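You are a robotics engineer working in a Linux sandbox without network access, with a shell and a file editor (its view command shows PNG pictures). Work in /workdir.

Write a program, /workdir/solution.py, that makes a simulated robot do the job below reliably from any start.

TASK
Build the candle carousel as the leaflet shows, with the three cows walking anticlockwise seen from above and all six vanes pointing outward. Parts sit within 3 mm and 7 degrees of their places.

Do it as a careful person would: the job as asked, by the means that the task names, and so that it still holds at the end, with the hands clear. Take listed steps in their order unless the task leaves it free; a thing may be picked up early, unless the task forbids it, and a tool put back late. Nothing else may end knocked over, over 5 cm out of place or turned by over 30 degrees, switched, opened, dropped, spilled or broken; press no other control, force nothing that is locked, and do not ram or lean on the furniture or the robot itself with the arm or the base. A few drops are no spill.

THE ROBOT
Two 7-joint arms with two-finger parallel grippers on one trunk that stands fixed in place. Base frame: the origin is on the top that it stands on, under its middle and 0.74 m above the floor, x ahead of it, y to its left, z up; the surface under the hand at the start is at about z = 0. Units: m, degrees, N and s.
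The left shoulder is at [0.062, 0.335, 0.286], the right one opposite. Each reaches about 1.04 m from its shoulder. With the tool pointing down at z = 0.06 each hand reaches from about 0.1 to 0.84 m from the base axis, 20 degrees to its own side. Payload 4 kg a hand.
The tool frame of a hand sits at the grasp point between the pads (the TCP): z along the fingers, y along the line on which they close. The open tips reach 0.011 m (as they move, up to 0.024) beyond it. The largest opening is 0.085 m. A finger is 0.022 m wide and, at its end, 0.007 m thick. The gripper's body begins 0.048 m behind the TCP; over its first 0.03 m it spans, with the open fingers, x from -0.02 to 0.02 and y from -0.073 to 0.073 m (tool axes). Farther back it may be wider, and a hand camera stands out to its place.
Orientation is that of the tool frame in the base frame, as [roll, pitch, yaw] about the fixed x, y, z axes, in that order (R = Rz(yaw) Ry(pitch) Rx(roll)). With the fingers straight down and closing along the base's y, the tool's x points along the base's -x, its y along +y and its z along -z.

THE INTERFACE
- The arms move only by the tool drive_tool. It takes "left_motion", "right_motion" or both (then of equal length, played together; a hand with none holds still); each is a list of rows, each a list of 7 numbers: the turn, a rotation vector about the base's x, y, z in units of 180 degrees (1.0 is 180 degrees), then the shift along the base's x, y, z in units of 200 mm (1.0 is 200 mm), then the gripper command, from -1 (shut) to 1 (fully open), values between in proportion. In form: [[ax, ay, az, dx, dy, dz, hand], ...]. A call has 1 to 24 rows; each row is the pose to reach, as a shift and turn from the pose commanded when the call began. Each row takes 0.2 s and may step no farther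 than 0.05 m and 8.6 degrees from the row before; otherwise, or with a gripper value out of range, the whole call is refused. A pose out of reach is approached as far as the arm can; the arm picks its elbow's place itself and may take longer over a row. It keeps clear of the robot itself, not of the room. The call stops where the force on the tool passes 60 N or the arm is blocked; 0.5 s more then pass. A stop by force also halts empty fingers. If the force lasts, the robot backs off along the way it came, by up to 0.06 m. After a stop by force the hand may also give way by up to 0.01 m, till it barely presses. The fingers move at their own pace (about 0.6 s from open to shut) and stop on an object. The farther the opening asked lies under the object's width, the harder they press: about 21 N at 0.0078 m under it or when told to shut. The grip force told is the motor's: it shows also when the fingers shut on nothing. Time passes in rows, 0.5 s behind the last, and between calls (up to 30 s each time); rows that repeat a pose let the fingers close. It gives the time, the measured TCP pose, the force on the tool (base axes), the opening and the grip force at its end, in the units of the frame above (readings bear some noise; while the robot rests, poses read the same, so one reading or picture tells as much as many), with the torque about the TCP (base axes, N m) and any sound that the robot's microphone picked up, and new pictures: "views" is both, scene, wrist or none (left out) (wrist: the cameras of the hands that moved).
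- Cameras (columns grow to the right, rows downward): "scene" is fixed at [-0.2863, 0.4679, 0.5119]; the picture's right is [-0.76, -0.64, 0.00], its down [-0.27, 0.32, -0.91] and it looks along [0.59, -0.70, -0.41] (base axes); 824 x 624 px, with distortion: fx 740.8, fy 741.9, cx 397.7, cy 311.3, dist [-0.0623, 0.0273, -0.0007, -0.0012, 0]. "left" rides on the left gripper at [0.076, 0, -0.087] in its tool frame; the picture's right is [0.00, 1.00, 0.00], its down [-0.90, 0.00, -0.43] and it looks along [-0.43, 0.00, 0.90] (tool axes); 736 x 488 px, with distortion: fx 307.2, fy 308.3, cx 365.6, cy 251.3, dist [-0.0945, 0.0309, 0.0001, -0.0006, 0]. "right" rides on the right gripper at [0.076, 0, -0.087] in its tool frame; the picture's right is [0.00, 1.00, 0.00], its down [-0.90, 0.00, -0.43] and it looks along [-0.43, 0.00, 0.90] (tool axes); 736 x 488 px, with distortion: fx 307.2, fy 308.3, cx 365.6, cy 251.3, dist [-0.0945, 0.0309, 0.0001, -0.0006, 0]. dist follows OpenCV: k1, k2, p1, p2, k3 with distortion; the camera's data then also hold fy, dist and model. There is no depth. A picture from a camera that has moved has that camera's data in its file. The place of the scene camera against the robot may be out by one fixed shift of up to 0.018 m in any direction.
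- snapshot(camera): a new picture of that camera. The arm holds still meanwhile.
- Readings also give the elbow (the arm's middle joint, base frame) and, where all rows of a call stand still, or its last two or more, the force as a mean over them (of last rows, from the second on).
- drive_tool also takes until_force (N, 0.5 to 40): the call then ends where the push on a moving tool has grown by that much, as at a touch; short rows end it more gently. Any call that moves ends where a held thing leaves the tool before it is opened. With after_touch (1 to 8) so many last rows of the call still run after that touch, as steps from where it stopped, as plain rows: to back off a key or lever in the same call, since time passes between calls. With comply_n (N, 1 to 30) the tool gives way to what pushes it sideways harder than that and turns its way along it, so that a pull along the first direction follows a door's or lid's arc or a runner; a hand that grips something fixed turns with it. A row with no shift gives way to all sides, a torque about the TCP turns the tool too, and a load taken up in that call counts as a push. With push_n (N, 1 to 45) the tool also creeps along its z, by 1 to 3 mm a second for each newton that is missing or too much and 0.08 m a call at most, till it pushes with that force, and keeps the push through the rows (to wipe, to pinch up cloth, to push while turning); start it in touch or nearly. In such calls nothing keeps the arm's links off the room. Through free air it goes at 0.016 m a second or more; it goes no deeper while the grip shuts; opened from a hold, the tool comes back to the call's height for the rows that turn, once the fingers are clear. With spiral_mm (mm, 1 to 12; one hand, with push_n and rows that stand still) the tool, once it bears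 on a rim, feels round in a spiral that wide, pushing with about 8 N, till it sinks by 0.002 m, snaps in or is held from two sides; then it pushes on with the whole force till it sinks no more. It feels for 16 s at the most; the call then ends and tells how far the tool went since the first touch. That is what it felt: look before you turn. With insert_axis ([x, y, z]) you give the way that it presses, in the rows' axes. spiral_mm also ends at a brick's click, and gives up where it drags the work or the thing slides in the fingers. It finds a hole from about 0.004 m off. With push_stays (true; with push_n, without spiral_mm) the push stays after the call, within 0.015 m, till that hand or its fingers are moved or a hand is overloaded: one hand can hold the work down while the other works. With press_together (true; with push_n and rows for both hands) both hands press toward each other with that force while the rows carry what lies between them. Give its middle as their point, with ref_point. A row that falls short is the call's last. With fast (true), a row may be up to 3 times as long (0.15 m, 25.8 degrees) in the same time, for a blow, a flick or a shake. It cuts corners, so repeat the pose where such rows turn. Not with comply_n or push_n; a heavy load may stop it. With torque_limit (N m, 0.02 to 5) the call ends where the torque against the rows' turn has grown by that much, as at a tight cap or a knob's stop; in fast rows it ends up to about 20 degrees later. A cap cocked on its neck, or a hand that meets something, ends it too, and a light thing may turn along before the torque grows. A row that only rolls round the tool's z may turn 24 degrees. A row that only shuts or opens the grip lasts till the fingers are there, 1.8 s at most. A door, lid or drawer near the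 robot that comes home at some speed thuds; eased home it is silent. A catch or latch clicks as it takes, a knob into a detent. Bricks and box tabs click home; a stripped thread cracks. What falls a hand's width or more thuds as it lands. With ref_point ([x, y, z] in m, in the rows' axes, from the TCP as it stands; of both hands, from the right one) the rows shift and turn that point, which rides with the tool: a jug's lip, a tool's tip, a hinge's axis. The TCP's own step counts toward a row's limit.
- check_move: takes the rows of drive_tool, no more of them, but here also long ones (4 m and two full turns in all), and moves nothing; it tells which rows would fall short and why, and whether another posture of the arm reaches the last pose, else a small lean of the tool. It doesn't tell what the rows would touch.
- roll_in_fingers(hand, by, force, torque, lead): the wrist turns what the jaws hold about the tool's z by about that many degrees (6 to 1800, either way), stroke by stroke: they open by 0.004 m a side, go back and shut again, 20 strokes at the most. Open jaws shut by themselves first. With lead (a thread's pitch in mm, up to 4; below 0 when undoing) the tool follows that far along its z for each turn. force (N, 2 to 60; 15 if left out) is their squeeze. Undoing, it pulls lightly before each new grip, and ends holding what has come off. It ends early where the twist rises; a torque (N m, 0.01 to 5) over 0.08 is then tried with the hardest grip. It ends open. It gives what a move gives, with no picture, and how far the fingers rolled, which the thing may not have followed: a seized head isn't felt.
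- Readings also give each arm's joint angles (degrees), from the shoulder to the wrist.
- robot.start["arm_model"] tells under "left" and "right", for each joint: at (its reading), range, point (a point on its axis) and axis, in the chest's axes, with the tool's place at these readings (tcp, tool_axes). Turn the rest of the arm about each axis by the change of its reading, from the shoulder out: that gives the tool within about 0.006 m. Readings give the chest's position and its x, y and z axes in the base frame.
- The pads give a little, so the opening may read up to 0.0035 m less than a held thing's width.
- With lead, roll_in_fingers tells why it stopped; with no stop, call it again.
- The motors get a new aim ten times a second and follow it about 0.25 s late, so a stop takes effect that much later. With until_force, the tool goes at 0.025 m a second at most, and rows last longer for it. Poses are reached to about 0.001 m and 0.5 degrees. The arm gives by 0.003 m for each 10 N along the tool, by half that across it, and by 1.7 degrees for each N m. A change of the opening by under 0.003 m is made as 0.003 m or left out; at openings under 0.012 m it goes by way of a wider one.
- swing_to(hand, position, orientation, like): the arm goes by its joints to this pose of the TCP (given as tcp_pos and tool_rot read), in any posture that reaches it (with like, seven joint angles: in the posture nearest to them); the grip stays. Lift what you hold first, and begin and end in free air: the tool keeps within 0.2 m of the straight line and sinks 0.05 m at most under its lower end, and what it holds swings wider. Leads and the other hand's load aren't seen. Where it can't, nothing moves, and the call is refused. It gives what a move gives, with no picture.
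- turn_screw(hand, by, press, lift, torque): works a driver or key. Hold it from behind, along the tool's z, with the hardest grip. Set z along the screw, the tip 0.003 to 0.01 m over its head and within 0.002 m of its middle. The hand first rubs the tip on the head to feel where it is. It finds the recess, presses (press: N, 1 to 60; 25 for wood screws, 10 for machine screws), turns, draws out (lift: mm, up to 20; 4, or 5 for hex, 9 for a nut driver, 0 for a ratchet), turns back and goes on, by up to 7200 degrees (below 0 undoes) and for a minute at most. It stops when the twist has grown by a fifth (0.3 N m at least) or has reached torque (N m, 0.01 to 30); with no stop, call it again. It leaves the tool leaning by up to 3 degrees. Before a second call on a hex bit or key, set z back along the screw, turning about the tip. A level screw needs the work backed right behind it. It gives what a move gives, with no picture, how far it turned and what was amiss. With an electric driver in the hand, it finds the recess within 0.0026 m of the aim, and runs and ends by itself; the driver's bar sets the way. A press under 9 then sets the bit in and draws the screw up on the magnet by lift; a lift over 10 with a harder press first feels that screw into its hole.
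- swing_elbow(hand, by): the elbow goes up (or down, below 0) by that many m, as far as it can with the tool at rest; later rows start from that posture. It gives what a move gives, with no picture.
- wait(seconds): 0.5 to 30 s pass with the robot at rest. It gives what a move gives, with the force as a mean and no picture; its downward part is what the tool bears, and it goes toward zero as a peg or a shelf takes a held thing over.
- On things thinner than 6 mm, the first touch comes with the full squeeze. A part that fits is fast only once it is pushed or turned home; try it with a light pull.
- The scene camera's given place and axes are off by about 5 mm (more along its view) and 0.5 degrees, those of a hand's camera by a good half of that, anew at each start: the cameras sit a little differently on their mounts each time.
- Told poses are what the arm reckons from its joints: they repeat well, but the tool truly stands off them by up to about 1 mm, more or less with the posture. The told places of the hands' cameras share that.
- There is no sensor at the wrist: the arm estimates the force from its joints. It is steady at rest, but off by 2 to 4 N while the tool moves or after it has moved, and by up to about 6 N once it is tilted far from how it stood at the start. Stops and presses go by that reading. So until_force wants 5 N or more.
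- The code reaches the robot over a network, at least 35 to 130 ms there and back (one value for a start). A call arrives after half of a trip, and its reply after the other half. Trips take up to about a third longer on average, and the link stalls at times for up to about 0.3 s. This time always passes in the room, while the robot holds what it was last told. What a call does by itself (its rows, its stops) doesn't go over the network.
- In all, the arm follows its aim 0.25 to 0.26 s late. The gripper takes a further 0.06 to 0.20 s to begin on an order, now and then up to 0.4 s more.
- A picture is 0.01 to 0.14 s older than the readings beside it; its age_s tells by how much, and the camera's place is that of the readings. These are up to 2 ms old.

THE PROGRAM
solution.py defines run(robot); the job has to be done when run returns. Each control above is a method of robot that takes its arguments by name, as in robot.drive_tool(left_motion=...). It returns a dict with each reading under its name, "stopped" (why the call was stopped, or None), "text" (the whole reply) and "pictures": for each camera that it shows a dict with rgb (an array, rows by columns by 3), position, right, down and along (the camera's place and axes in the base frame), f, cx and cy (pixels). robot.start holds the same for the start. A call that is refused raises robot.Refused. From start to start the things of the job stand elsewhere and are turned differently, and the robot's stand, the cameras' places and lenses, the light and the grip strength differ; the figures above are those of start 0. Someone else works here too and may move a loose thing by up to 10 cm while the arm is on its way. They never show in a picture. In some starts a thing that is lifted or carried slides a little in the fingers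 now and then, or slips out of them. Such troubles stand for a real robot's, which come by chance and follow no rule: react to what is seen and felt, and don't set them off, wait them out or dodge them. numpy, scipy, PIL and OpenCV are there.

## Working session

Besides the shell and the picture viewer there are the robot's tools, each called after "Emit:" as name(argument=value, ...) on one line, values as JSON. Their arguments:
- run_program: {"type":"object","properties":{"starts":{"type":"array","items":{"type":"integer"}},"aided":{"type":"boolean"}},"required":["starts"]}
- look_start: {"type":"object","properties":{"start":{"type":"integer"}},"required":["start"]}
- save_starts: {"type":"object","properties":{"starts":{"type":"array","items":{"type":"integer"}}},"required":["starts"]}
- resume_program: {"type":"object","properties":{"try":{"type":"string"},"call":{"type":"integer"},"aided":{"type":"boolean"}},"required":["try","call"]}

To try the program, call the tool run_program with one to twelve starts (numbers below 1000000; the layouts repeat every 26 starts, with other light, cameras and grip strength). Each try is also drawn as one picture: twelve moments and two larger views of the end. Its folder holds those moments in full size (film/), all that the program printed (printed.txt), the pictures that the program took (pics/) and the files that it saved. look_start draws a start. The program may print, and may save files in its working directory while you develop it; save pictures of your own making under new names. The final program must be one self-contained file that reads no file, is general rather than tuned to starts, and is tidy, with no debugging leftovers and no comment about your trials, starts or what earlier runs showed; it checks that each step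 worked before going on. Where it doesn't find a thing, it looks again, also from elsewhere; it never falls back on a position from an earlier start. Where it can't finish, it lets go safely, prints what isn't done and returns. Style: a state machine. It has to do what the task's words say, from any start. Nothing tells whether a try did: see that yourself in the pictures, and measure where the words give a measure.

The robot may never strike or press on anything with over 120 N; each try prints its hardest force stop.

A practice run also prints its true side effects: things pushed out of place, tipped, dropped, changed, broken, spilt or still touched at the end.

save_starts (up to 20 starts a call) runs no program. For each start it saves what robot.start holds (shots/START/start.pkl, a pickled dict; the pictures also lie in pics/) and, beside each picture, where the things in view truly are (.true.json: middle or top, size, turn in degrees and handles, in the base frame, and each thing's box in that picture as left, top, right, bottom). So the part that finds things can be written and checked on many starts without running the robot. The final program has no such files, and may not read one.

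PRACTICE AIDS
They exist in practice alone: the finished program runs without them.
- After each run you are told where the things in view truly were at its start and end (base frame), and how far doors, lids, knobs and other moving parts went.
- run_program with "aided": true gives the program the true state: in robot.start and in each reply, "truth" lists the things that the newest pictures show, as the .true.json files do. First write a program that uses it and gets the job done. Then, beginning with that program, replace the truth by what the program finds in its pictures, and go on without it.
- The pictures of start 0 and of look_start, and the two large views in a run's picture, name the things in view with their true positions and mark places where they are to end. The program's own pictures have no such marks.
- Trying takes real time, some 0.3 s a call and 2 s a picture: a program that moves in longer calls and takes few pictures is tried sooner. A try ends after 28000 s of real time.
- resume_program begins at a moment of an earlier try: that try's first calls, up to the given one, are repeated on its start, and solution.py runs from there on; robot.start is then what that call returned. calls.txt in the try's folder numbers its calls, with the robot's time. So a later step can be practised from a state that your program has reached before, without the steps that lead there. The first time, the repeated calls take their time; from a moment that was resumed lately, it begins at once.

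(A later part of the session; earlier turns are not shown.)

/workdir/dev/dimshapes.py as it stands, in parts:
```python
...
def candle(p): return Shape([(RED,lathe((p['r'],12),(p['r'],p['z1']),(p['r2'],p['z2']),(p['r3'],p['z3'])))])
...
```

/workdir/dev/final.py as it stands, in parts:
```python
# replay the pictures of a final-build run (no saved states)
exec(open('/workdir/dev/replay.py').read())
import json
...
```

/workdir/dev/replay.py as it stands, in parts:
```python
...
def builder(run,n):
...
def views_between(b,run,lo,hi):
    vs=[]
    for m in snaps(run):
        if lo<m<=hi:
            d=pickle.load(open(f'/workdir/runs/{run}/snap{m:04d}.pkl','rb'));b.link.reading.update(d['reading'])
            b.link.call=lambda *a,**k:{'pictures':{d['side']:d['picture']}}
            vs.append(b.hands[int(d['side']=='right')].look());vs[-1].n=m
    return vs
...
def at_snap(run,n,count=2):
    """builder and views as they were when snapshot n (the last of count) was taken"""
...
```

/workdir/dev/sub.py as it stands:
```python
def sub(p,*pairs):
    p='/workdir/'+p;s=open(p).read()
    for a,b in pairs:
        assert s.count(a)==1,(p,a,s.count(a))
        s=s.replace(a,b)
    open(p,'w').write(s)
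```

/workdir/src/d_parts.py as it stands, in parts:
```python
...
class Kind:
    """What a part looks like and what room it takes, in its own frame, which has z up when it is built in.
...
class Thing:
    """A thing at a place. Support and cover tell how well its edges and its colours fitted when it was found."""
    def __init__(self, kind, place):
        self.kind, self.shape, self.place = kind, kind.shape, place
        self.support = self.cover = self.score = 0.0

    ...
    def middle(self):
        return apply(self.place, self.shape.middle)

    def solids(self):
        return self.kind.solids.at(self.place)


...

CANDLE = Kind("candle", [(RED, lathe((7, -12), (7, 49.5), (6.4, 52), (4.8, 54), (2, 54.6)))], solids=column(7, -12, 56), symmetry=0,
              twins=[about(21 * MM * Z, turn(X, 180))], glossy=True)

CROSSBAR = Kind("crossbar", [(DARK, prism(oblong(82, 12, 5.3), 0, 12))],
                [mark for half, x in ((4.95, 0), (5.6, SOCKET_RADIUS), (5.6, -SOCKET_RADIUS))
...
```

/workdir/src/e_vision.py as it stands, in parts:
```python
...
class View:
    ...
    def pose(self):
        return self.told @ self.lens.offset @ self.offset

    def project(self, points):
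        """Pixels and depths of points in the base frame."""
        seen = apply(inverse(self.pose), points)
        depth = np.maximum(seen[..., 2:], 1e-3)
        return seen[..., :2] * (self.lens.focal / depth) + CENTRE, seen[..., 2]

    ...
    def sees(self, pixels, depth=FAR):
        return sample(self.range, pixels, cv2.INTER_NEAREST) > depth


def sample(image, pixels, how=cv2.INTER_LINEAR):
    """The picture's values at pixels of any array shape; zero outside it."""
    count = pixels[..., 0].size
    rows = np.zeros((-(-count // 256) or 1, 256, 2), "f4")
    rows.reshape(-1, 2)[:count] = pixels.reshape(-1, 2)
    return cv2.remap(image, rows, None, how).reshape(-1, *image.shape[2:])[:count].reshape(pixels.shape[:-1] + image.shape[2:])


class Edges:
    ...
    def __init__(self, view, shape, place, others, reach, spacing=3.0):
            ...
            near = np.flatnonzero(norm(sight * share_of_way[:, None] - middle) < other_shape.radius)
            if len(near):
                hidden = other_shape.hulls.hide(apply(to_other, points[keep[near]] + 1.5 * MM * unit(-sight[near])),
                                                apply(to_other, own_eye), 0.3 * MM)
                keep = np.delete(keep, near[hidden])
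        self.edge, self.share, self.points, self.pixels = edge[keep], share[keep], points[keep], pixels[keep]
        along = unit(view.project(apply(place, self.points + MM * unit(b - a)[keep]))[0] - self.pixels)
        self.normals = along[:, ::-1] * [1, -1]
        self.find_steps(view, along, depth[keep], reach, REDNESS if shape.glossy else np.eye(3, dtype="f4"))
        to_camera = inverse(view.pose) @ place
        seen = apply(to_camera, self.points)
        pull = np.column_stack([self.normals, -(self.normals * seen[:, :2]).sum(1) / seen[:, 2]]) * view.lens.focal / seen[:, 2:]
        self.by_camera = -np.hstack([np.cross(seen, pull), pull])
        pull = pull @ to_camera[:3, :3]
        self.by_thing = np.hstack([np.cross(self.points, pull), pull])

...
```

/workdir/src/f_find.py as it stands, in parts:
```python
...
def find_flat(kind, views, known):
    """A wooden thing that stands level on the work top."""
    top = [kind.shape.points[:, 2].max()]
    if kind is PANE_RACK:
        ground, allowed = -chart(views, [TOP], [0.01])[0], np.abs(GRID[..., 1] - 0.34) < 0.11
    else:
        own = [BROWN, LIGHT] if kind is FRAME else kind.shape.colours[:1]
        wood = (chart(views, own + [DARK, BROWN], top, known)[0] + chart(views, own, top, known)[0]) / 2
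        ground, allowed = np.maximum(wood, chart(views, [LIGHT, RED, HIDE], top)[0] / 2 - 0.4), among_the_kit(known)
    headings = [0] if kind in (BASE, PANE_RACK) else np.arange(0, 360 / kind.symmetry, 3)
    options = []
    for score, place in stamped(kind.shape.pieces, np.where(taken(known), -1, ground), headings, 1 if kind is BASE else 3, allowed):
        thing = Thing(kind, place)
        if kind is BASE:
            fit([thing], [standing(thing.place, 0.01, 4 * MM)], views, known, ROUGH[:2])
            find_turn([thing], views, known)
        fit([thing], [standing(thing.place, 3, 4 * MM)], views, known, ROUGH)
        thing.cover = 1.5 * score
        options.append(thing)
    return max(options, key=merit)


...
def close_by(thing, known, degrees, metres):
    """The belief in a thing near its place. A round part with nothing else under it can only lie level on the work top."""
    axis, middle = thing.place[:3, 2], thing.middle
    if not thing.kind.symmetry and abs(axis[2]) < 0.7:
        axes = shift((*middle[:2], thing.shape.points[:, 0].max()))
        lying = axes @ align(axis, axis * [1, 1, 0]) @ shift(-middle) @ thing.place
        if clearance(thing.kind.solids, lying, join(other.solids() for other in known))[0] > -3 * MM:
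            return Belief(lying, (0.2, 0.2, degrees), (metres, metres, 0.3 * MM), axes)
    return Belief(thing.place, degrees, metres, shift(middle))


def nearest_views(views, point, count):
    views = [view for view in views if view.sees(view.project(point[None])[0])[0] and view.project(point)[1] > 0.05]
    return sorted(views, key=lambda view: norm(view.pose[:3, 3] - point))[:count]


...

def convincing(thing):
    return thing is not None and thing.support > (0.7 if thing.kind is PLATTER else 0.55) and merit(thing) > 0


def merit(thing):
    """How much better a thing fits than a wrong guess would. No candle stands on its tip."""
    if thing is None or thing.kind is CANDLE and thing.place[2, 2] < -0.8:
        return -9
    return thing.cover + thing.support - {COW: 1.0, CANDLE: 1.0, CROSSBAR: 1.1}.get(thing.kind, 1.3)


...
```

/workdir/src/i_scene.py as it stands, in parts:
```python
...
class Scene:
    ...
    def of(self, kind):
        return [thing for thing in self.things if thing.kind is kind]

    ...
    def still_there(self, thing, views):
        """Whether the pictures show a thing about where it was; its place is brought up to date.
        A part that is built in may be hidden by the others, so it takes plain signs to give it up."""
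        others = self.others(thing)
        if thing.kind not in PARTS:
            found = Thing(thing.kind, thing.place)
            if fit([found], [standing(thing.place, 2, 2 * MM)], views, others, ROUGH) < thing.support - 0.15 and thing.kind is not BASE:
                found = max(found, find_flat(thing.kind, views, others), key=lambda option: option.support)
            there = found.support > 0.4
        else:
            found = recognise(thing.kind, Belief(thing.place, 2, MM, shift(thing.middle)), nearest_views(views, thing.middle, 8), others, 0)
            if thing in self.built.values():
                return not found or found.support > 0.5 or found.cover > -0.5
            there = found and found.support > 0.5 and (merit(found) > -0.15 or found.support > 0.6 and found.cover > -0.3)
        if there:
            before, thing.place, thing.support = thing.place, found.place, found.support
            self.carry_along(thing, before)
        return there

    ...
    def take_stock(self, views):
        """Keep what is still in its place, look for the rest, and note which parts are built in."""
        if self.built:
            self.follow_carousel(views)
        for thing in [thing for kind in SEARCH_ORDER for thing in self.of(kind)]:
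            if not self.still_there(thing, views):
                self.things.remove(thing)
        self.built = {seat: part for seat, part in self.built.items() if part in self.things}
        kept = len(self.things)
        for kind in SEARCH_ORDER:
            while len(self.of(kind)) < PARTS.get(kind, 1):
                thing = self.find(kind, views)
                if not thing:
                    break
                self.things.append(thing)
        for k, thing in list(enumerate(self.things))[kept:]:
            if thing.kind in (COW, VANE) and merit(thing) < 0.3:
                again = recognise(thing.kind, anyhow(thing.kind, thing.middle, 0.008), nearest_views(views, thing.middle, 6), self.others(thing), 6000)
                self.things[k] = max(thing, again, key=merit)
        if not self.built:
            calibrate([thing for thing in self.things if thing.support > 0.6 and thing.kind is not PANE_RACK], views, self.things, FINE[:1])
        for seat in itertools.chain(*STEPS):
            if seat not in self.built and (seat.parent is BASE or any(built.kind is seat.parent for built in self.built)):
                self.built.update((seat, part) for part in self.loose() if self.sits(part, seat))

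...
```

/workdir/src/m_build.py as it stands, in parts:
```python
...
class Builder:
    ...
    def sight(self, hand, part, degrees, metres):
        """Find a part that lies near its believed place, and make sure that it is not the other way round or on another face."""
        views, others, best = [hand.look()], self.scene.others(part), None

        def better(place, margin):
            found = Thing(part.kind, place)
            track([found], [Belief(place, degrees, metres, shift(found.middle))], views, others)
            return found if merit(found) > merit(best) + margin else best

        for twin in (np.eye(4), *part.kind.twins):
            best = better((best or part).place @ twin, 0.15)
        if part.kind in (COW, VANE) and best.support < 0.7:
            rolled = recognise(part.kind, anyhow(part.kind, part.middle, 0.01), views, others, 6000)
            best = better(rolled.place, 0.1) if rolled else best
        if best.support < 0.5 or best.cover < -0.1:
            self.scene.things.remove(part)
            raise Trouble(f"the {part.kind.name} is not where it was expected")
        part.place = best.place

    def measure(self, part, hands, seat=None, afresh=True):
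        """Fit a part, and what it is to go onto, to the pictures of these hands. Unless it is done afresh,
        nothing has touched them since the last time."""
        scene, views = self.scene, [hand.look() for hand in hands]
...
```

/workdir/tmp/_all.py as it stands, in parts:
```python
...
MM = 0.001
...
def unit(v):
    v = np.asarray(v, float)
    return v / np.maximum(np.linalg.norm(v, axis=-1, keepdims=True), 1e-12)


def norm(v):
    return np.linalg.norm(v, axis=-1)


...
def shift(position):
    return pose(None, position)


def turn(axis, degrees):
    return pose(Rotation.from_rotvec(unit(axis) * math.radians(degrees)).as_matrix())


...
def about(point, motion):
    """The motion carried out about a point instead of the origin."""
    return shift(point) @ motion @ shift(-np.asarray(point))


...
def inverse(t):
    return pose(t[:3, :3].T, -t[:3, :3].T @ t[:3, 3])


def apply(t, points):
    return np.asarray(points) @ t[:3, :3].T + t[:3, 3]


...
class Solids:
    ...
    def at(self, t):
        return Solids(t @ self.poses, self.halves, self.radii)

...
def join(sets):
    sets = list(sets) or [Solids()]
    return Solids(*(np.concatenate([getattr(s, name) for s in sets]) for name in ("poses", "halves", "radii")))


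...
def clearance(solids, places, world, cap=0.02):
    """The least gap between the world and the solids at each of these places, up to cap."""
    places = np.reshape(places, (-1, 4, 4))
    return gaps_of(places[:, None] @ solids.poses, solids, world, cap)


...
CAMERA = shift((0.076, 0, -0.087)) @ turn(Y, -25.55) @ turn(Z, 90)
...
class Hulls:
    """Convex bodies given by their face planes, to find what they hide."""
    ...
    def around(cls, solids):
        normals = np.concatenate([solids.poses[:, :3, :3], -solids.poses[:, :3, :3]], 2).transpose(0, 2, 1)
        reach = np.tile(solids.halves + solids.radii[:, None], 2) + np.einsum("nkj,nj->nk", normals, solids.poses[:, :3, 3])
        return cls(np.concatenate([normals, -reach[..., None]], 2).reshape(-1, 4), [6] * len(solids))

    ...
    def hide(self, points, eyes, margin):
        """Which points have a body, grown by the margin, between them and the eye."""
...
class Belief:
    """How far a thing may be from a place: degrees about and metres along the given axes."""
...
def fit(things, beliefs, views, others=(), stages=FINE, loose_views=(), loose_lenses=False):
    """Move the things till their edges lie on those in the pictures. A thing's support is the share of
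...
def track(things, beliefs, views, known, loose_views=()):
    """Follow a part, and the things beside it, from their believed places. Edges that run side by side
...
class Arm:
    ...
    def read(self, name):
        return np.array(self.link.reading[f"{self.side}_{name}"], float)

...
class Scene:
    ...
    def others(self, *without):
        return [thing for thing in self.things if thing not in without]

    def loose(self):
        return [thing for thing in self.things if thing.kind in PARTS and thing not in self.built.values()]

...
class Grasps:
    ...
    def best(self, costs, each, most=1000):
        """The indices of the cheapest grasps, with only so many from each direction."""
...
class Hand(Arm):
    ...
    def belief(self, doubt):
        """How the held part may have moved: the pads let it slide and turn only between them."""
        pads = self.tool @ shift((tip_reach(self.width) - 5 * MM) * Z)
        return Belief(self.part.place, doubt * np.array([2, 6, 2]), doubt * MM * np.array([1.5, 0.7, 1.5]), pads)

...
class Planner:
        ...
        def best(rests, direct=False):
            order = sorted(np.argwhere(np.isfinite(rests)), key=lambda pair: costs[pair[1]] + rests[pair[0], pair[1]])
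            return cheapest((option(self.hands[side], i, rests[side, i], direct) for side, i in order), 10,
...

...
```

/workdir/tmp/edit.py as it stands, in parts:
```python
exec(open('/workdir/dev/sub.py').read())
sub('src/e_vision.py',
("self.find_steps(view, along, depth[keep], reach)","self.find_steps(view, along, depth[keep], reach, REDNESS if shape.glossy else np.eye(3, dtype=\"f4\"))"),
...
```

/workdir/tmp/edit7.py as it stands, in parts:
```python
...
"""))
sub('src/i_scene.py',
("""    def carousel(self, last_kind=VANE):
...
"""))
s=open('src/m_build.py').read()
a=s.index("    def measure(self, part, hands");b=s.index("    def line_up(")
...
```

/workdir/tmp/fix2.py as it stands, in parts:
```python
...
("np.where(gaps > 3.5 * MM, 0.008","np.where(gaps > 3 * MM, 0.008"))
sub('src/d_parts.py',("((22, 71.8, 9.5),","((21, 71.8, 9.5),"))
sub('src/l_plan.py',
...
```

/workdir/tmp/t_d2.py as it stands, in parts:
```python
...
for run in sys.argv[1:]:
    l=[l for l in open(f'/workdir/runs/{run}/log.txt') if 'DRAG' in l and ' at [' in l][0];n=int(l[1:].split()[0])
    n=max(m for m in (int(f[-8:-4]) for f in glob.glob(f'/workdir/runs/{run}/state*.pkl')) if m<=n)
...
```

View /workdir/tmp/m.png

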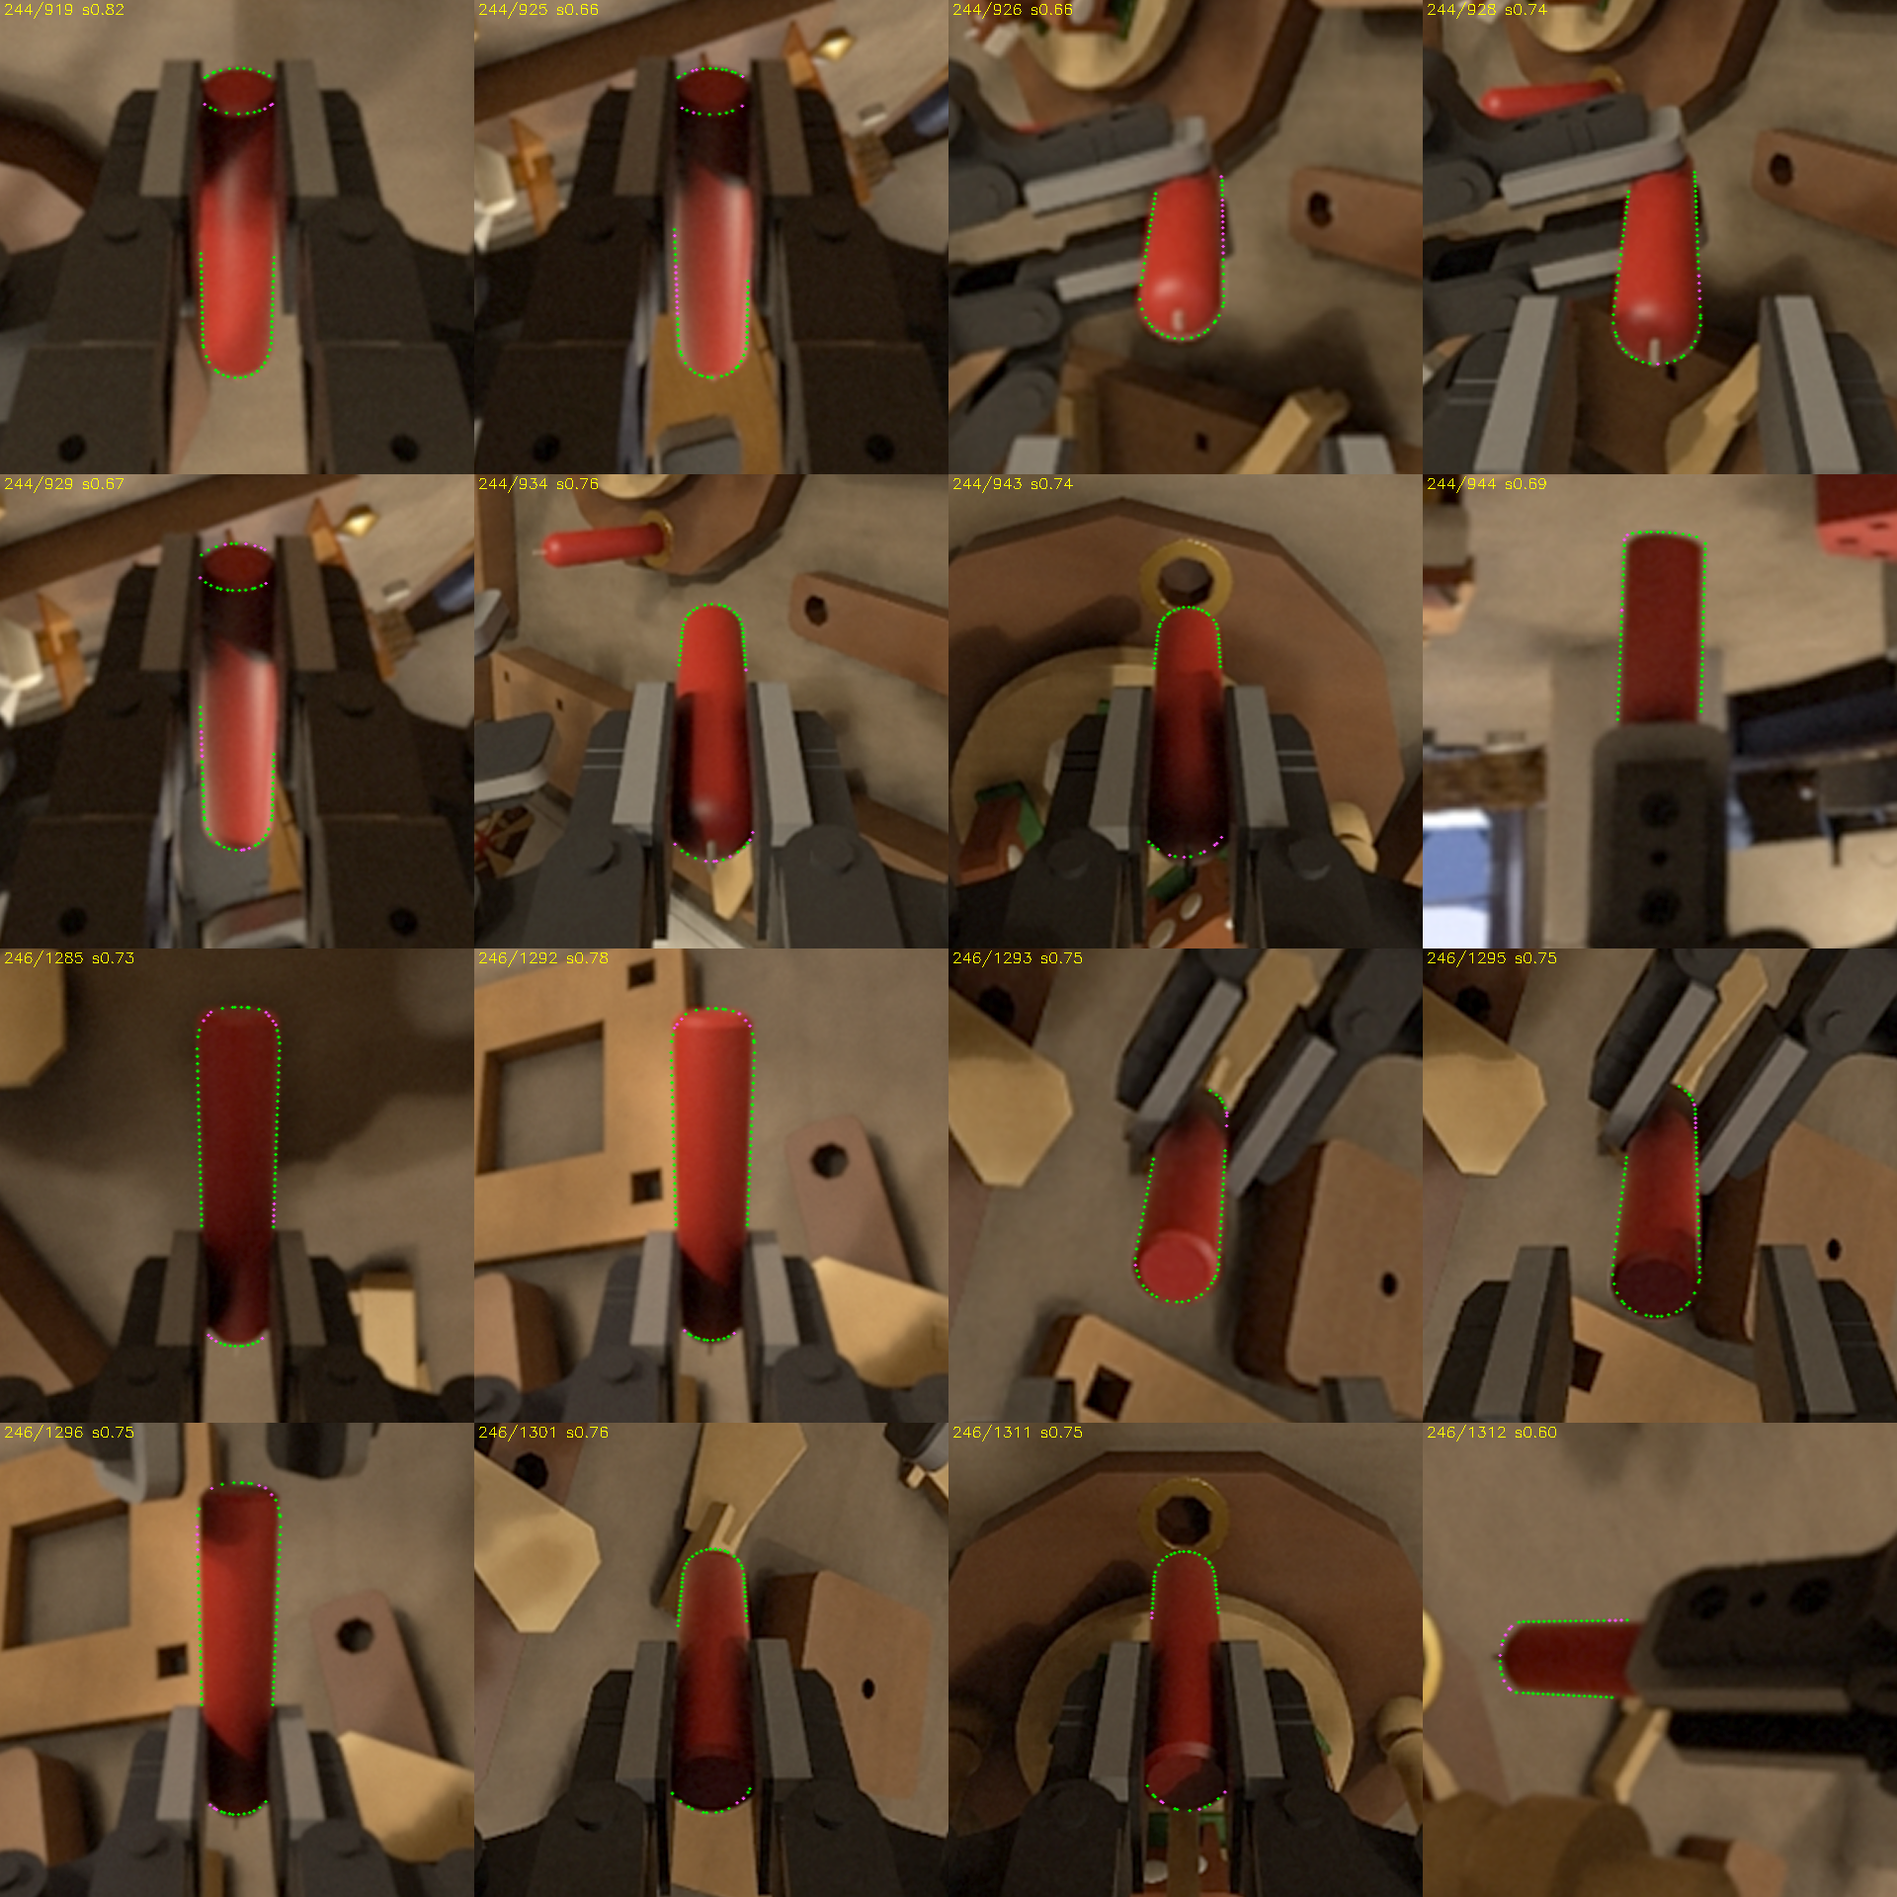

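```bash
cd /workdir && export OPENBLAS_NUM_THREADS=1 && python3 - <<'E'
exec(open('/workdir/dev/sub.py').read())
sub('src/e_vision.py',('REDNESS if shape.glossy else','REDNESS if shape.glossy and reach > 3 else'))
sub('src/f_find.py',('''def convincing(''','''def wick_signs(place, views, known):
    """For each view that shows the spot, how far a thin line stands out where a candle at this place has its wick."""
    hiding, signs = Hulls.around(join([CANDLE.solids.at(place)] + [thing.solids() for thing in known])), []
    for view in views:
        eye, wick = view.pose[:3, 3], apply(place, np.outer(WICK_HEIGHTS, Z))
        aside = 0.4 * MM * np.arange(-8, 9)[:, None, None] * unit(np.cross(place[:3, 2], eye - wick[0]))
        pixels, depth = view.project(wick + aside)
        if view.sees(pixels, depth).all() and not hiding.hide(wick[-3:], eye, 0).any():
            lightness = ndimage.uniform_filter1d(np.log(sample(view.rgb[..., 1].astype("f4"), pixels) + 20), 3, 1)
            left, right = lightness[4:-4] - lightness[:-8], lightness[4:-4] - lightness[8:]
            signs.append(np.maximum(np.minimum(left, right), -np.maximum(left, right)).max())
    return np.array(signs)


def convincing('''))
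sub('src/d_parts.py',('''CROSSBAR = Kind(''','''WICK_HEIGHTS = np.arange(55, 60.1) * MM

CROSSBAR = Kind('''))
E
cat > tmp/a.py <<'E'
exec(open('/workdir/dev/replay.py').read())
import re
FL=CANDLE.twins[0]
def rep(tag,c,vs,oth,surv):
    res=[]
    for tw in (np.eye(4),FL):
        t=Thing(CANDLE,c.place@tw);track([t],[close_by(t,oth,10,3*MM)],vs,oth);res.append(t)
    t=max(res,key=lambda t:t.support+.2*t.cover)
    a,b=wick_signs(t.place,vs,oth),wick_signs(t.place@FL,vs,oth)
    if b.sum()>a.sum(): a,b=b,a;t.place=t.place@FL
    print(tag,t.middle*1e3,f's{res[0].support:.2f}/{res[1].support:.2f} c{t.cover:.2f} dir{t.place[:3,2]}','tip',a,'foot',b)
for s,lo,hi in ((235,644,695),(235,750,807),(239,607,663),(244,799,852),(246,627,680),(246,758,816),(246,960,1014),(246,1124,1179),(246,1216,1271),(251,543,596),(254,545,601)):
    run=f'027_start{s}';b=builder(run,hi);vs=views_between(b,run,lo,hi);sc=b.scene
    for c in sc.loose():
        if c.kind is CANDLE and c.place[2,2]<.95: rep(f'SURVEY {s}/{hi}',c,nearest_views(vs,c.middle,8),sc.others(c),1)
for s in (235,239,244,246,251,254):
    run=f'027_start{s}'
    ns=[int(m) for m in re.findall(r'\[(\d+) \S+ \S+\]   sight candle',open(f'/workdir/runs/{run}/log.txt').read())]
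    for n in ns:
        b,vs=at_snap(run,n,1);sc=b.scene;tool=vs[0].told@inverse(CAMERA)
        c=min((t for t in sc.loose() if t.kind is CANDLE),key=lambda t:norm(t.middle-apply(tool,.06*Z)))
        if c.place[2,2]<.95: rep(f'{s}/{n}',c,vs,sc.others(c),0)
E
timeout 560 python3 tmp/a.py
```

```text
SURVEY 235/695 [ 358.21 -172.74    4.73] s0.52/0.49 c0.82 dir[0.73 0.69 0.03] tip [0.11 0.03 0.04 0.01 0.05] foot []
SURVEY 235/807 [ 358.46 -173.57    6.77] s0.44/0.44 c0.83 dir[ 0.72  0.7  -0.  ] tip [0.11 0.07 0.04 0.03 0.02] foot []
SURVEY 244/852 [ 305.38 -239.69    6.28] s0.39/0.35 c0.82 dir[-0.99  0.16 -0.  ] tip [0.05 0.12 0.09 0.2  0.06 0.16 0.1 ] foot [0.04 0.04 0.05 0.03 0.02 0.03]
SURVEY 246/680 [170.33  68.86   6.9 ] s0.50/0.47 c0.74 dir[ 0.92 -0.4   0.  ] tip [0.05 0.05 0.08 0.05 0.06 0.03 0.05 0.01] foot [0.06 0.06]
SURVEY 246/816 [179.23  90.75   7.04] s0.48/0.50 c0.64 dir[ 0.96 -0.28  0.  ] tip [0.07 0.05 0.07 0.06 0.04 0.04 0.09 0.05] foot [0.06 0.1 ]
SURVEY 246/1014 [207.38  86.01   6.28] s0.43/0.46 c0.68 dir[-0.94  0.35  0.  ] tip [0.36] foot [0.05 0.04 0.05 0.07 0.01 0.04 0.03 0.02]
SURVEY 246/1179 [235.88  46.67   6.67] s0.43/0.42 c0.77 dir[-0.94  0.34 -0.  ] tip [0.31 0.3 ] foot [0.04 0.05 0.04 0.08 0.03 0.05 0.04]
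SURVEY 246/1271 [241.39  54.93   6.73] s0.42/0.41 c0.78 dir[-0.96  0.27 -0.  ] tip [0.52 0.3  0.54] foot [0.11 0.12 0.04 0.08 0.06 0.05 0.02 0.  ]
SURVEY 251/596 [ 363.21 -174.46    7.36] s0.50/0.54 c0.79 dir[-0.9  -0.43 -0.  ] tip [0.34 0.67 0.64 0.69 0.12 0.39] foot []
SURVEY 254/601 [344.65 -90.53  43.02] s0.74/0.70 c0.71 dir[-0.52 -0.34  0.79] tip [0.76 1.05 0.53 0.37 0.98 1.15 0.6 ] foot []
235/747 [ 355.94 -175.13    6.87] s0.81/0.76 c0.87 dir[-0.74 -0.68 -0.04] tip [] foot [-0.]
235/813 [ 360.53 -170.23    6.86] s0.77/0.79 c0.34 dir[-0.73 -0.68  0.  ] tip [] foot []
244/912 [ 304.82 -238.62    6.78] s0.58/0.56 c0.86 dir[ 0.99 -0.16  0.  ] tip [0.06] foot []
244/914 [ 305.22 -238.83    6.84] s0.52/0.47 c0.87 dir[ 0.99 -0.16  0.  ] tip [0.06] foot []
246/743 [168.63  67.03   6.68] s0.73/0.68 c0.87 dir[ 0.93 -0.37  0.  ] tip [0.03] foot []
246/752 [177.59  89.17   6.89] s0.54/0.47 c0.82 dir[ 0.94 -0.33  0.  ] tip [0.09] foot []
246/755 [182.15  85.27   7.04] s0.58/0.60 c0.52 dir[ 0.95 -0.33  0.  ] tip [0.03] foot []
246/821 [178.65  91.18   6.87] s0.49/0.46 c0.78 dir[-0.94  0.33  0.  ] tip [0.37] foot []
246/887 [179.9   90.89   6.99] s0.41/0.48 c0.43 dir[-0.95  0.32  0.  ] tip [0.49] foot []
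246/944 [183.08  89.49   6.99] s0.53/0.52 c0.80 dir[-0.95  0.33 -0.  ] tip [0.54] foot []
246/953 [204.4   87.62   6.85] s0.57/0.60 c0.72 dir[-0.94  0.33  0.  ] tip [0.36] foot []
246/956 [208.15  87.26  -0.31] s0.52/0.72 c0.92 dir[-0.94  0.33 -0.  ] tip [0.52] foot []
246/960 [203.44  86.84  -2.91] s0.60/0.56 c0.90 dir[-0.93  0.34  0.15] tip [0.23] foot [0.04]
246/1021 [207.2   89.66   6.99] s0.42/0.47 c0.71 dir[-0.95  0.3  -0.  ] tip [0.26] foot []
246/1027 [209.2   86.42   6.96] s0.47/0.47 c0.83 dir[ 0.95 -0.32  0.  ] tip [0.02] foot []
246/1084 [210.54  85.72   6.85] s0.57/0.56 c0.82 dir[ 0.95 -0.33  0.  ] tip [0.05] foot []
246/1092 [221.17  70.3    6.92] s0.74/0.74 c0.84 dir[ 0.95 -0.33 -0.  ] tip [0.04] foot []
246/1095 [220.66  70.7    6.98] s0.72/0.68 c0.86 dir[ 0.95 -0.32 -0.  ] tip [0.04] foot []
246/1098 [220.69  70.35   7.02] s0.60/0.60 c0.82 dir[-0.94  0.33 -0.  ] tip [0.49] foot []
246/1107 [245.57  69.59   6.69] s0.66/0.70 c0.87 dir[-0.94  0.35  0.  ] tip [0.46] foot []
246/1109 [247.17  69.14   6.89] s0.73/0.67 c0.76 dir[-0.94  0.35 -0.  ] tip [0.5] foot []
246/1118 [237.88  43.4    6.87] s0.64/0.62 c0.76 dir[-0.94  0.33 -0.  ] tip [0.54] foot []
246/1121 [235.35  44.88   6.83] s0.55/0.55 c0.85 dir[-0.94  0.33  0.  ] tip [0.4] foot []
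246/1124 [238.01  43.57   7.  ] s0.44/0.45 c0.69 dir[-0.95  0.32  0.  ] tip [0.29] foot [0.02]
246/1185 [238.25  43.4    6.93] s0.66/0.60 c0.83 dir[-0.94  0.33 -0.  ] tip [0.36] foot []
246/1188 [236.59  45.38   6.83] s0.52/0.55 c0.85 dir[-0.93  0.37  0.  ] tip [0.21] foot []
246/1191 [238.13  43.23   6.93] s0.68/0.63 c0.77 dir[-0.94  0.34 -0.  ] tip [0.48] foot []
246/1200 [246.72  13.84   6.93] s0.66/0.58 c0.75 dir[-0.98  0.22 -0.  ] tip [0.17] foot []
246/1203 [227.31  18.68   6.69] s0.78/0.76 c0.88 dir[-0.97  0.23  0.  ] tip [] foot []
246/1207 [231.5   17.43   6.94] s0.48/0.47 c0.90 dir[ 0.98 -0.21 -0.  ] tip [] foot []
246/1216 [320.48  48.76   6.98] s0.23/0.22 c-0.97 dir[-0.98  0.19 -0.  ] tip [0.02] foot []
246/1277 [243.22  51.92   6.88] s0.63/0.69 c0.78 dir[ 0.96 -0.28  0.  ] tip [0.03] foot []
246/1280 [241.28  52.89   6.98] s0.80/0.78 c0.85 dir[ 0.96 -0.28  0.  ] tip [0.05] foot []
251/651 [ 366.65 -172.39    6.86] s0.85/0.82 c0.72 dir[0.91 0.42 0.  ] tip [] foot []
254/607 [343.98 -91.27  42.12] s0.86/0.82 c0.89 dir[-0.45 -0.3   0.84] tip [0.69] foot []
```

```bash
cd /workdir && export OPENBLAS_NUM_THREADS=1 && python3 - <<'E'
exec(open('/workdir/dev/sub.py').read())
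s=open('src/f_find.py').read();a=s.index('def wick_signs');b=s.index('def convincing(')
s=s[:a]+'''def signs_of_wick(place, views, known):
    """How far the views speak for a thin line where a candle at this place has its wick."""
    hiding, total = Hulls.around(join([CANDLE.solids.at(place)] + [thing.solids() for thing in known])), 0.0
    for view in views:
        eye, wick = view.pose[:3, 3], apply(place, np.outer(WICK_HEIGHTS, Z))
        aside = 0.4 * MM * np.arange(-8, 9)[:, None, None] * unit(np.cross(place[:3, 2], eye - wick[0]))
        pixels, depth = view.project(wick + aside)
        if view.sees(pixels, depth).all() and not hiding.hide(wick[-3:], eye, 0).any():
            lightness = ndimage.uniform_filter1d(np.log(sample(view.rgb[..., 1].astype("f4"), pixels) + 20), 3, 1)
            left, right = lightness[4:-4] - lightness[:-8], lightness[4:-4] - lightness[8:]
            total += np.interp(np.maximum(np.minimum(left, right), -np.maximum(left, right)).max(), (0.04, 0.09, 0.25), (-0.6, 0, 2))
    return total


def find_tip(candle, views, known):
    """The ends of a fallen candle look alike but for the wick, so the signs of that are added up. None stands on its tip."""
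    flipped = candle.place @ about(21 * MM * Z, turn(X, 180))
    if abs(candle.place[2, 2]) > 0.9:
        candle.sure_of_tip = 3 * candle.place[2, 2]
    else:
        candle.sure_of_tip += signs_of_wick(candle.place, views, known) - signs_of_wick(flipped, views, known)
    if candle.sure_of_tip < 0:
        candle.place, candle.sure_of_tip = flipped, -candle.sure_of_tip


'''+s[b:]
open('src/f_find.py','w').write(s)
sub('src/f_find.py',('''would. No candle stands on its tip."""
    if thing is None or thing.kind is CANDLE and thing.place[2, 2] < -0.8:''','''would."""
    if thing is None:'''),
('''        if clearance(thing.kind.solids, lying, join(other.solids() for other in known))[0] > -3 * MM:''',
 '''        if middle[2] < axes[2, 3] + 2 * MM or clearance(thing.kind.solids, lying, join(other.solids() for other in known))[0] > -3 * MM:'''))
sub('src/d_parts.py',('self.support = self.cover = self.score = 0.0','self.support = self.cover = self.score = self.sure_of_tip = 0.0'),
('''symmetry=0,
              twins=[about(21 * MM * Z, turn(X, 180))], glossy=True)

WICK''','''symmetry=0, glossy=True)
WICK'''))
sub('src/f_colour.py',('''        thing = Thing(kind, place)
        near = Belief(place, 6, 3 * MM, shift(thing.middle)) if belief.spread[:3].max() > 0.6 else belief
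        fit(''','''        thing, near = Thing(kind, place), belief
        if belief.spread[:3].max() > 0.6:
            near = close_by(thing, known, 6, 3 * MM)
            thing.place = near.place
        fit('''))
sub('src/i_scene.py',('Belief(thing.place, 2, MM, shift(thing.middle)), nearest','close_by(thing, others, 2, MM), nearest'),
('''        if not self.built:
            calibrate''','''        for candle in self.of(CANDLE):
            find_tip(candle, nearest_views(views, candle.middle, 10), self.others(candle))
        if not self.built:
            calibrate'''))
sub('src/m_build.py',('[Belief(place, degrees, metres, shift(found.middle))], views, others)','[close_by(found, others, degrees, metres)], views, others)'),
('''        if best.support < 0.5 or best.cover < -0.1:''','''        if best.support < (0.35 if part.kind is CANDLE and best.cover > 0.6 else 0.5) or best.cover < -0.1:'''),
('''        part.place = best.place

''','''        part.place = best.place
        if part.kind is CANDLE:
            find_tip(part, views, others)

'''))
E
sed -n 1,243p src/h_arm.py
```

```text
# ------------------------------------------------------------------ one arm

class Trouble(Exception):
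    """A step did not go as planned."""


SWIVELS = np.arange(-75, 76, 15)
JOINT_COST = np.array([1.0, 1.0, 0.7, 0.7, 0.4, 0.5, 0.25])
LONGEST_SWING = np.radians([50, 45, 60, 55, 90, 80, 130])


class Arm:
    """Postures, routes and moves of one arm, kept clear of the solids it is given."""

    def __init__(self, link, side):
        self.link, self.side = link, side
        start = link.reading
        chest = pose(np.array(start["chest axes"]).T, start["chest position"])
        self.kin = Kinematics(start["arm_model"][side], chest)
        p, axes = self.kin.points, self.kin.axes
        self.column = rod(p[0] * [1, 1, 0], p[1], 0.055) + rod(p[1] - 0.01 * Z, p[1], 0.075)
        self.columns = self.column + self.column.at(shift(-2 * p[0, 1] * Y))
        self.limbs = join([rod(p[1] + 0.05 * Z, p[3], 0.056),
                           rod(p[3] - 0.028 * axes[3], p[3] + 0.028 * axes[3], 0.056),
                           rod(p[3], p[5], 0.049),
                           rod(p[5] - 0.025 * axes[5], p[5] + 0.025 * axes[5], 0.046),
                           rod(p[5], p[5] + 0.07 * Z, 0.052)])
        self.limb_links = [1, 2, 3, 4, 5]
        self.aim = self.tool
        self.opening = OPEN
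        self.load = Solids()

    def read(self, name):
        return np.array(self.link.reading[f"{self.side}_{name}"], float)

    @property
    def tool(self):
        return pose(Rotation.from_euler("xyz", self.read("tool_rot"), degrees=True).as_matrix(), self.read("tcp_pos"))

    @property
    def joints(self):
        return np.radians(self.read("joint angles"))

    @property
    def width(self):
        return round(float(self.read("gripper_width")), 4)

    def hand(self, widest=OPEN):
        return hand_solids(min(max(self.width, self.opening), widest)) + self.load

    def moved(self):
        """Called after each move."""

    def solids(self, q=None, hand=None, margin=0.0):
        """The whole arm in a posture, as an obstacle for the other one."""
        links, tools = self.kin.forward((self.joints if q is None else q)[None])
        limbs = Solids(links[0, self.limb_links] @ self.limbs.poses, self.limbs.halves, self.limbs.radii)
        return (self.column + limbs).grown(margin) + (self.hand() if hand is None else hand).at(tools[0])

    def limb_gaps(self, q, world, cap=0.05):
        """Clearance of the links from the world, and of the hand from the shoulders."""
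        links, tools = self.kin.forward(q)
        gaps = gaps_of(links[:, self.limb_links] @ self.limbs.poses, self.limbs, world, cap)
        gaps = np.minimum(gaps, clearance(PALM, tools, self.columns, cap))
        upper_arm = np.linalg.inv(links[:, 1]) @ tools
        return np.minimum(gaps, clearance(PALM, upper_arm, self.limbs.only([0]), cap))

    def postures(self, target, world, near=None):
        """Postures that reach a pose with the links clear, and their costs, the best first."""
        q = self.kin.guesses(target, SWIVELS)
        q = q[self.kin.room(q) > 0.08]
        if len(q):
            q, reached = self.kin.solve(target, q, 3)
            q = q[reached & (self.kin.room(q) > 0.12)]
        if not len(q):
            return q, np.zeros(0)
        gaps = self.limb_gaps(q, world)
        elbow = self.kin.shoulder[2] + self.kin.upper * np.cos(q[:, 1])
        cost = (0.25 * np.abs(q - (self.joints if near is None else near)) @ JOINT_COST
                + 30 * (0.05 - gaps) + 4 * np.maximum(0.45 - self.kin.room(q), 0)
                + 4 * np.maximum(0.58 - elbow, 0) + 3 * np.maximum(0.35 - np.abs(q[:, 5]), 0)
                + 3 * np.maximum(0.4 - q[:, 3], 0) + 0.6 * (q[:, 1] < 0))
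        order = [i for i in np.argsort(cost) if gaps[i] > 0.015]
        return q[order], cost[order]

    def follow(self, q, targets, world):
        """The posture after straight moves through these poses, or None if a limit or solid is in the way."""
        here, trace = self.kin.tool_at(q), [q]
        for target in targets:
            distance, angle = difference(here, target)
            count = math.ceil(max(distance / 0.04, angle / 12, 1e-3))
            for k in range(1, count + 1):
                q, reached = self.kin.solve(between(here, target, k / count), q[None], 3)
                q = q[0]
                if not reached[0] or self.kin.room(q) < 0.07:
                    return None
                trace.append(q)
            here = target
        return q if self.limb_gaps(np.array(trace), world).min() > 0.012 else None

    def gaps_along(self, q, world, hand):
        """How much room a posture leaves; the links are thicker than they need be, so theirs counts for more."""
        tools = self.kin.forward(q)[1]
        return np.minimum(self.limb_gaps(q, world, 0.02) + 0.01, clearance(hand, tools, world + self.column, 0.03))

    def route(self, goal, world, opening=OPEN, seed=0):
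        """Postures to pass on a free way to the goal posture, with the fingers no wider than so, or None."""
        start, hand, random = self.joints, self.hand(opening), np.random.default_rng(seed)
        ends = np.array([start, goal])
        end_gaps = self.gaps_along(ends, world, hand)
        if end_gaps[1] < 0:
            return None
        end_gaps = np.minimum(end_gaps, 0.02) - np.clip(end_gaps / 2, MM, 4 * MM)

        def free(a, b):
            q = np.linspace(a, b, int(np.abs(b - a).max() / 0.035) + 2)
            away = np.abs(q[:, None] - ends).max(2)
            wanted = np.minimum(0.025, (end_gaps + 0.05 * away).min(1))
            return all((self.gaps_along(q[k::4], world, hand) > wanted[k::4]).all() for k in (2, 0, 1, 3) if k < len(q))

        if free(start, goal):
            return [goal]
        trees = [[(start, None)], [(goal, None)]]
        for tree in trees:
            root = tree[0][0]
            tool = self.kin.tool_at(root)
            for way, step in itertools.product((unit(self.kin.shoulder * [0, 1, 0] - tool[:3, 3] + 0.4 * Z), -tool[:3, 2], Z), (0.05, 0.11, 0.2)):
                q, reached = self.kin.solve(shift(step * way) @ tool, root[None], 6)
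                node = min(tree, key=lambda n: np.abs(n[0] - q[0]) @ JOINT_COST)
                if reached[0] and self.kin.room(q[0]) > 0.05 and free(node[0], q[0]):
                    tree.append((q[0], node))
        pairs = sorted(itertools.product(*trees), key=lambda pair: self.length(self.joined(*pair)))
        meeting = next((pair for pair in pairs[1:] if free(pair[0][0], pair[1][0])), None)
        for attempt in range(0 if meeting else 900):
            grow, other = trees[attempt % 2], trees[1 - attempt % 2]
            wish = start + random.random() * (goal - start) + random.normal(0, min(0.25 + attempt / 500, 0.9), 7)
            wish = np.clip(wish, *(self.kin.limits + [0.1, -0.1]).T)
            node = min(grow, key=lambda n: np.abs(n[0] - wish) @ JOINT_COST)
            step = node[0] + (wish - node[0]) * min(1, 0.6 / np.abs(wish - node[0]).max())
            if free(node[0], step):
                grow.append((step, node))
                near = min(other, key=lambda n: np.abs(n[0] - step) @ JOINT_COST)
                if free(step, near[0]):
                    meeting = (near, grow[-1]) if attempt % 2 else (grow[-1], near)
                    break
        return meeting and self.shortened(self.shortened(self.joined(*meeting)[::-1], free)[::-1], free)[1:]

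    @staticmethod
    def joined(first, second):
        """The postures from the root of one tree by way of two nodes to the root of the other."""
        def branch(node):
            return [node[0]] + (branch(node[1]) if node[1] else [])
        return branch(first)[::-1] + branch(second)

    @staticmethod
    def length(path):
        return norm(np.diff(path, axis=0) * JOINT_COST).sum()

    @staticmethod
    def shortened(path, free):
        """The path with its corners cut."""
        path = [q for a, b in zip(path, path[1:]) for q in np.linspace(a, b, 3, endpoint=False)] + path[-1:]
        kept, i = path[:1], 0
        while i < len(path) - 1:
            i = next(j for j in range(len(path) - 1, i, -1) if j <= i - i % 3 + 3 or free(path[i], path[j]))
            kept.append(path[i])
        return kept

    def swing(self, q):
        """Go straight in joint space, in pieces so short that the arm has no call to seek a way of its own."""
        tools = self.kin.forward(np.linspace(self.joints, q, 9))[1][:, :3, 3]
        short = ((np.abs(q - self.joints) < LONGEST_SWING).all() and norm(tools - np.linspace(tools[0], tools[-1], 9)).max() < 0.1
                 and tools[:, 2].min() > min(tools[0, 2], tools[-1, 2]) - 0.025)
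        target = self.kin.tool_at(q)
        if short:
            try:
                self.link.call("swing_to", hand=self.side, position=target[:3, 3].tolist(), like=np.degrees(q).tolist(),
                               orientation=Rotation.from_matrix(target[:3, :3]).as_euler("xyz", degrees=True).tolist())
            except Trouble:
                short = np.abs(q - self.joints).max() < 0.2
                if short:
                    self.slide(target)
        if not short:
            self.swing((self.joints + q) / 2)
            return self.swing(q)
        elbows = apply(self.kin.forward(q[None])[0][0, 2], self.kin.points[3]), self.read("elbow")
        astray = self.link.reading["stopped"] or difference(self.tool, target)[0] > 0.01 or math.dist(*elbows) > 0.04
        self.aim = self.tool if astray else target
        self.moved()
        if astray:
            raise Trouble(f"the {self.side} arm did not get where it was sent")

    def travel(self, goal, world):
        path = next(filter(None, (self.route(goal, world, seed=seed) for seed in range(4))), None)
        if path is None:
            raise Trouble(f"the {self.side} arm has no free way")
        for q in path:
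            self.swing(q)

    def drive(self, targets, **options):
        """One call that passes these poses, one to a row; tells why it stopped, if it did."""
        grip = 2 * self.opening / OPEN - 1
        rows = [[*(rotation_vector(t @ inverse(self.aim)) / np.pi).tolist(),
                 *((t[:3, 3] - self.aim[:3, 3]) / 0.2).tolist(), grip] for t in targets]
        stopped = self.link.call("drive_tool", **{self.side + "_motion": rows}, **options)["stopped"]
        self.aim = targets[-1]
        self.moved()
        if stopped or difference(self.tool, self.aim)[0] > 0.004:
            self.aim = self.tool
        return stopped

    def slide(self, target, pace=0.025, **options):
        """Move the tool straight to a pose, so many metres to a row."""
        start = self.aim
        distance, angle = difference(start, target)
        count = math.ceil(max(distance / pace, angle / 6, 1e-3))
        rows = [between(start, target, k / count) for k in range(1, count + 1)]
        for i in range(0, count, 24):
            stopped = self.drive(rows[i:i + 24], **options)
            if stopped:
                return stopped
        return None

    def set_fingers(self, opening):
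        self.opening = float(np.clip(opening, 0, OPEN))
        self.drive([self.aim] * 2)


class Link:
    """The robot's interface, with the newest readings kept."""

    def __init__(self, robot):
        self.robot, self.reading = robot, dict(robot.start)

    def call(self, name, **arguments):
        try:
            reply = getattr(self.robot, name)(**arguments)
        except self.robot.Refused as refusal:
            raise Trouble(f"{name} was refused: {refusal}") from None
        self.reading.update(reply)
        return reply
```

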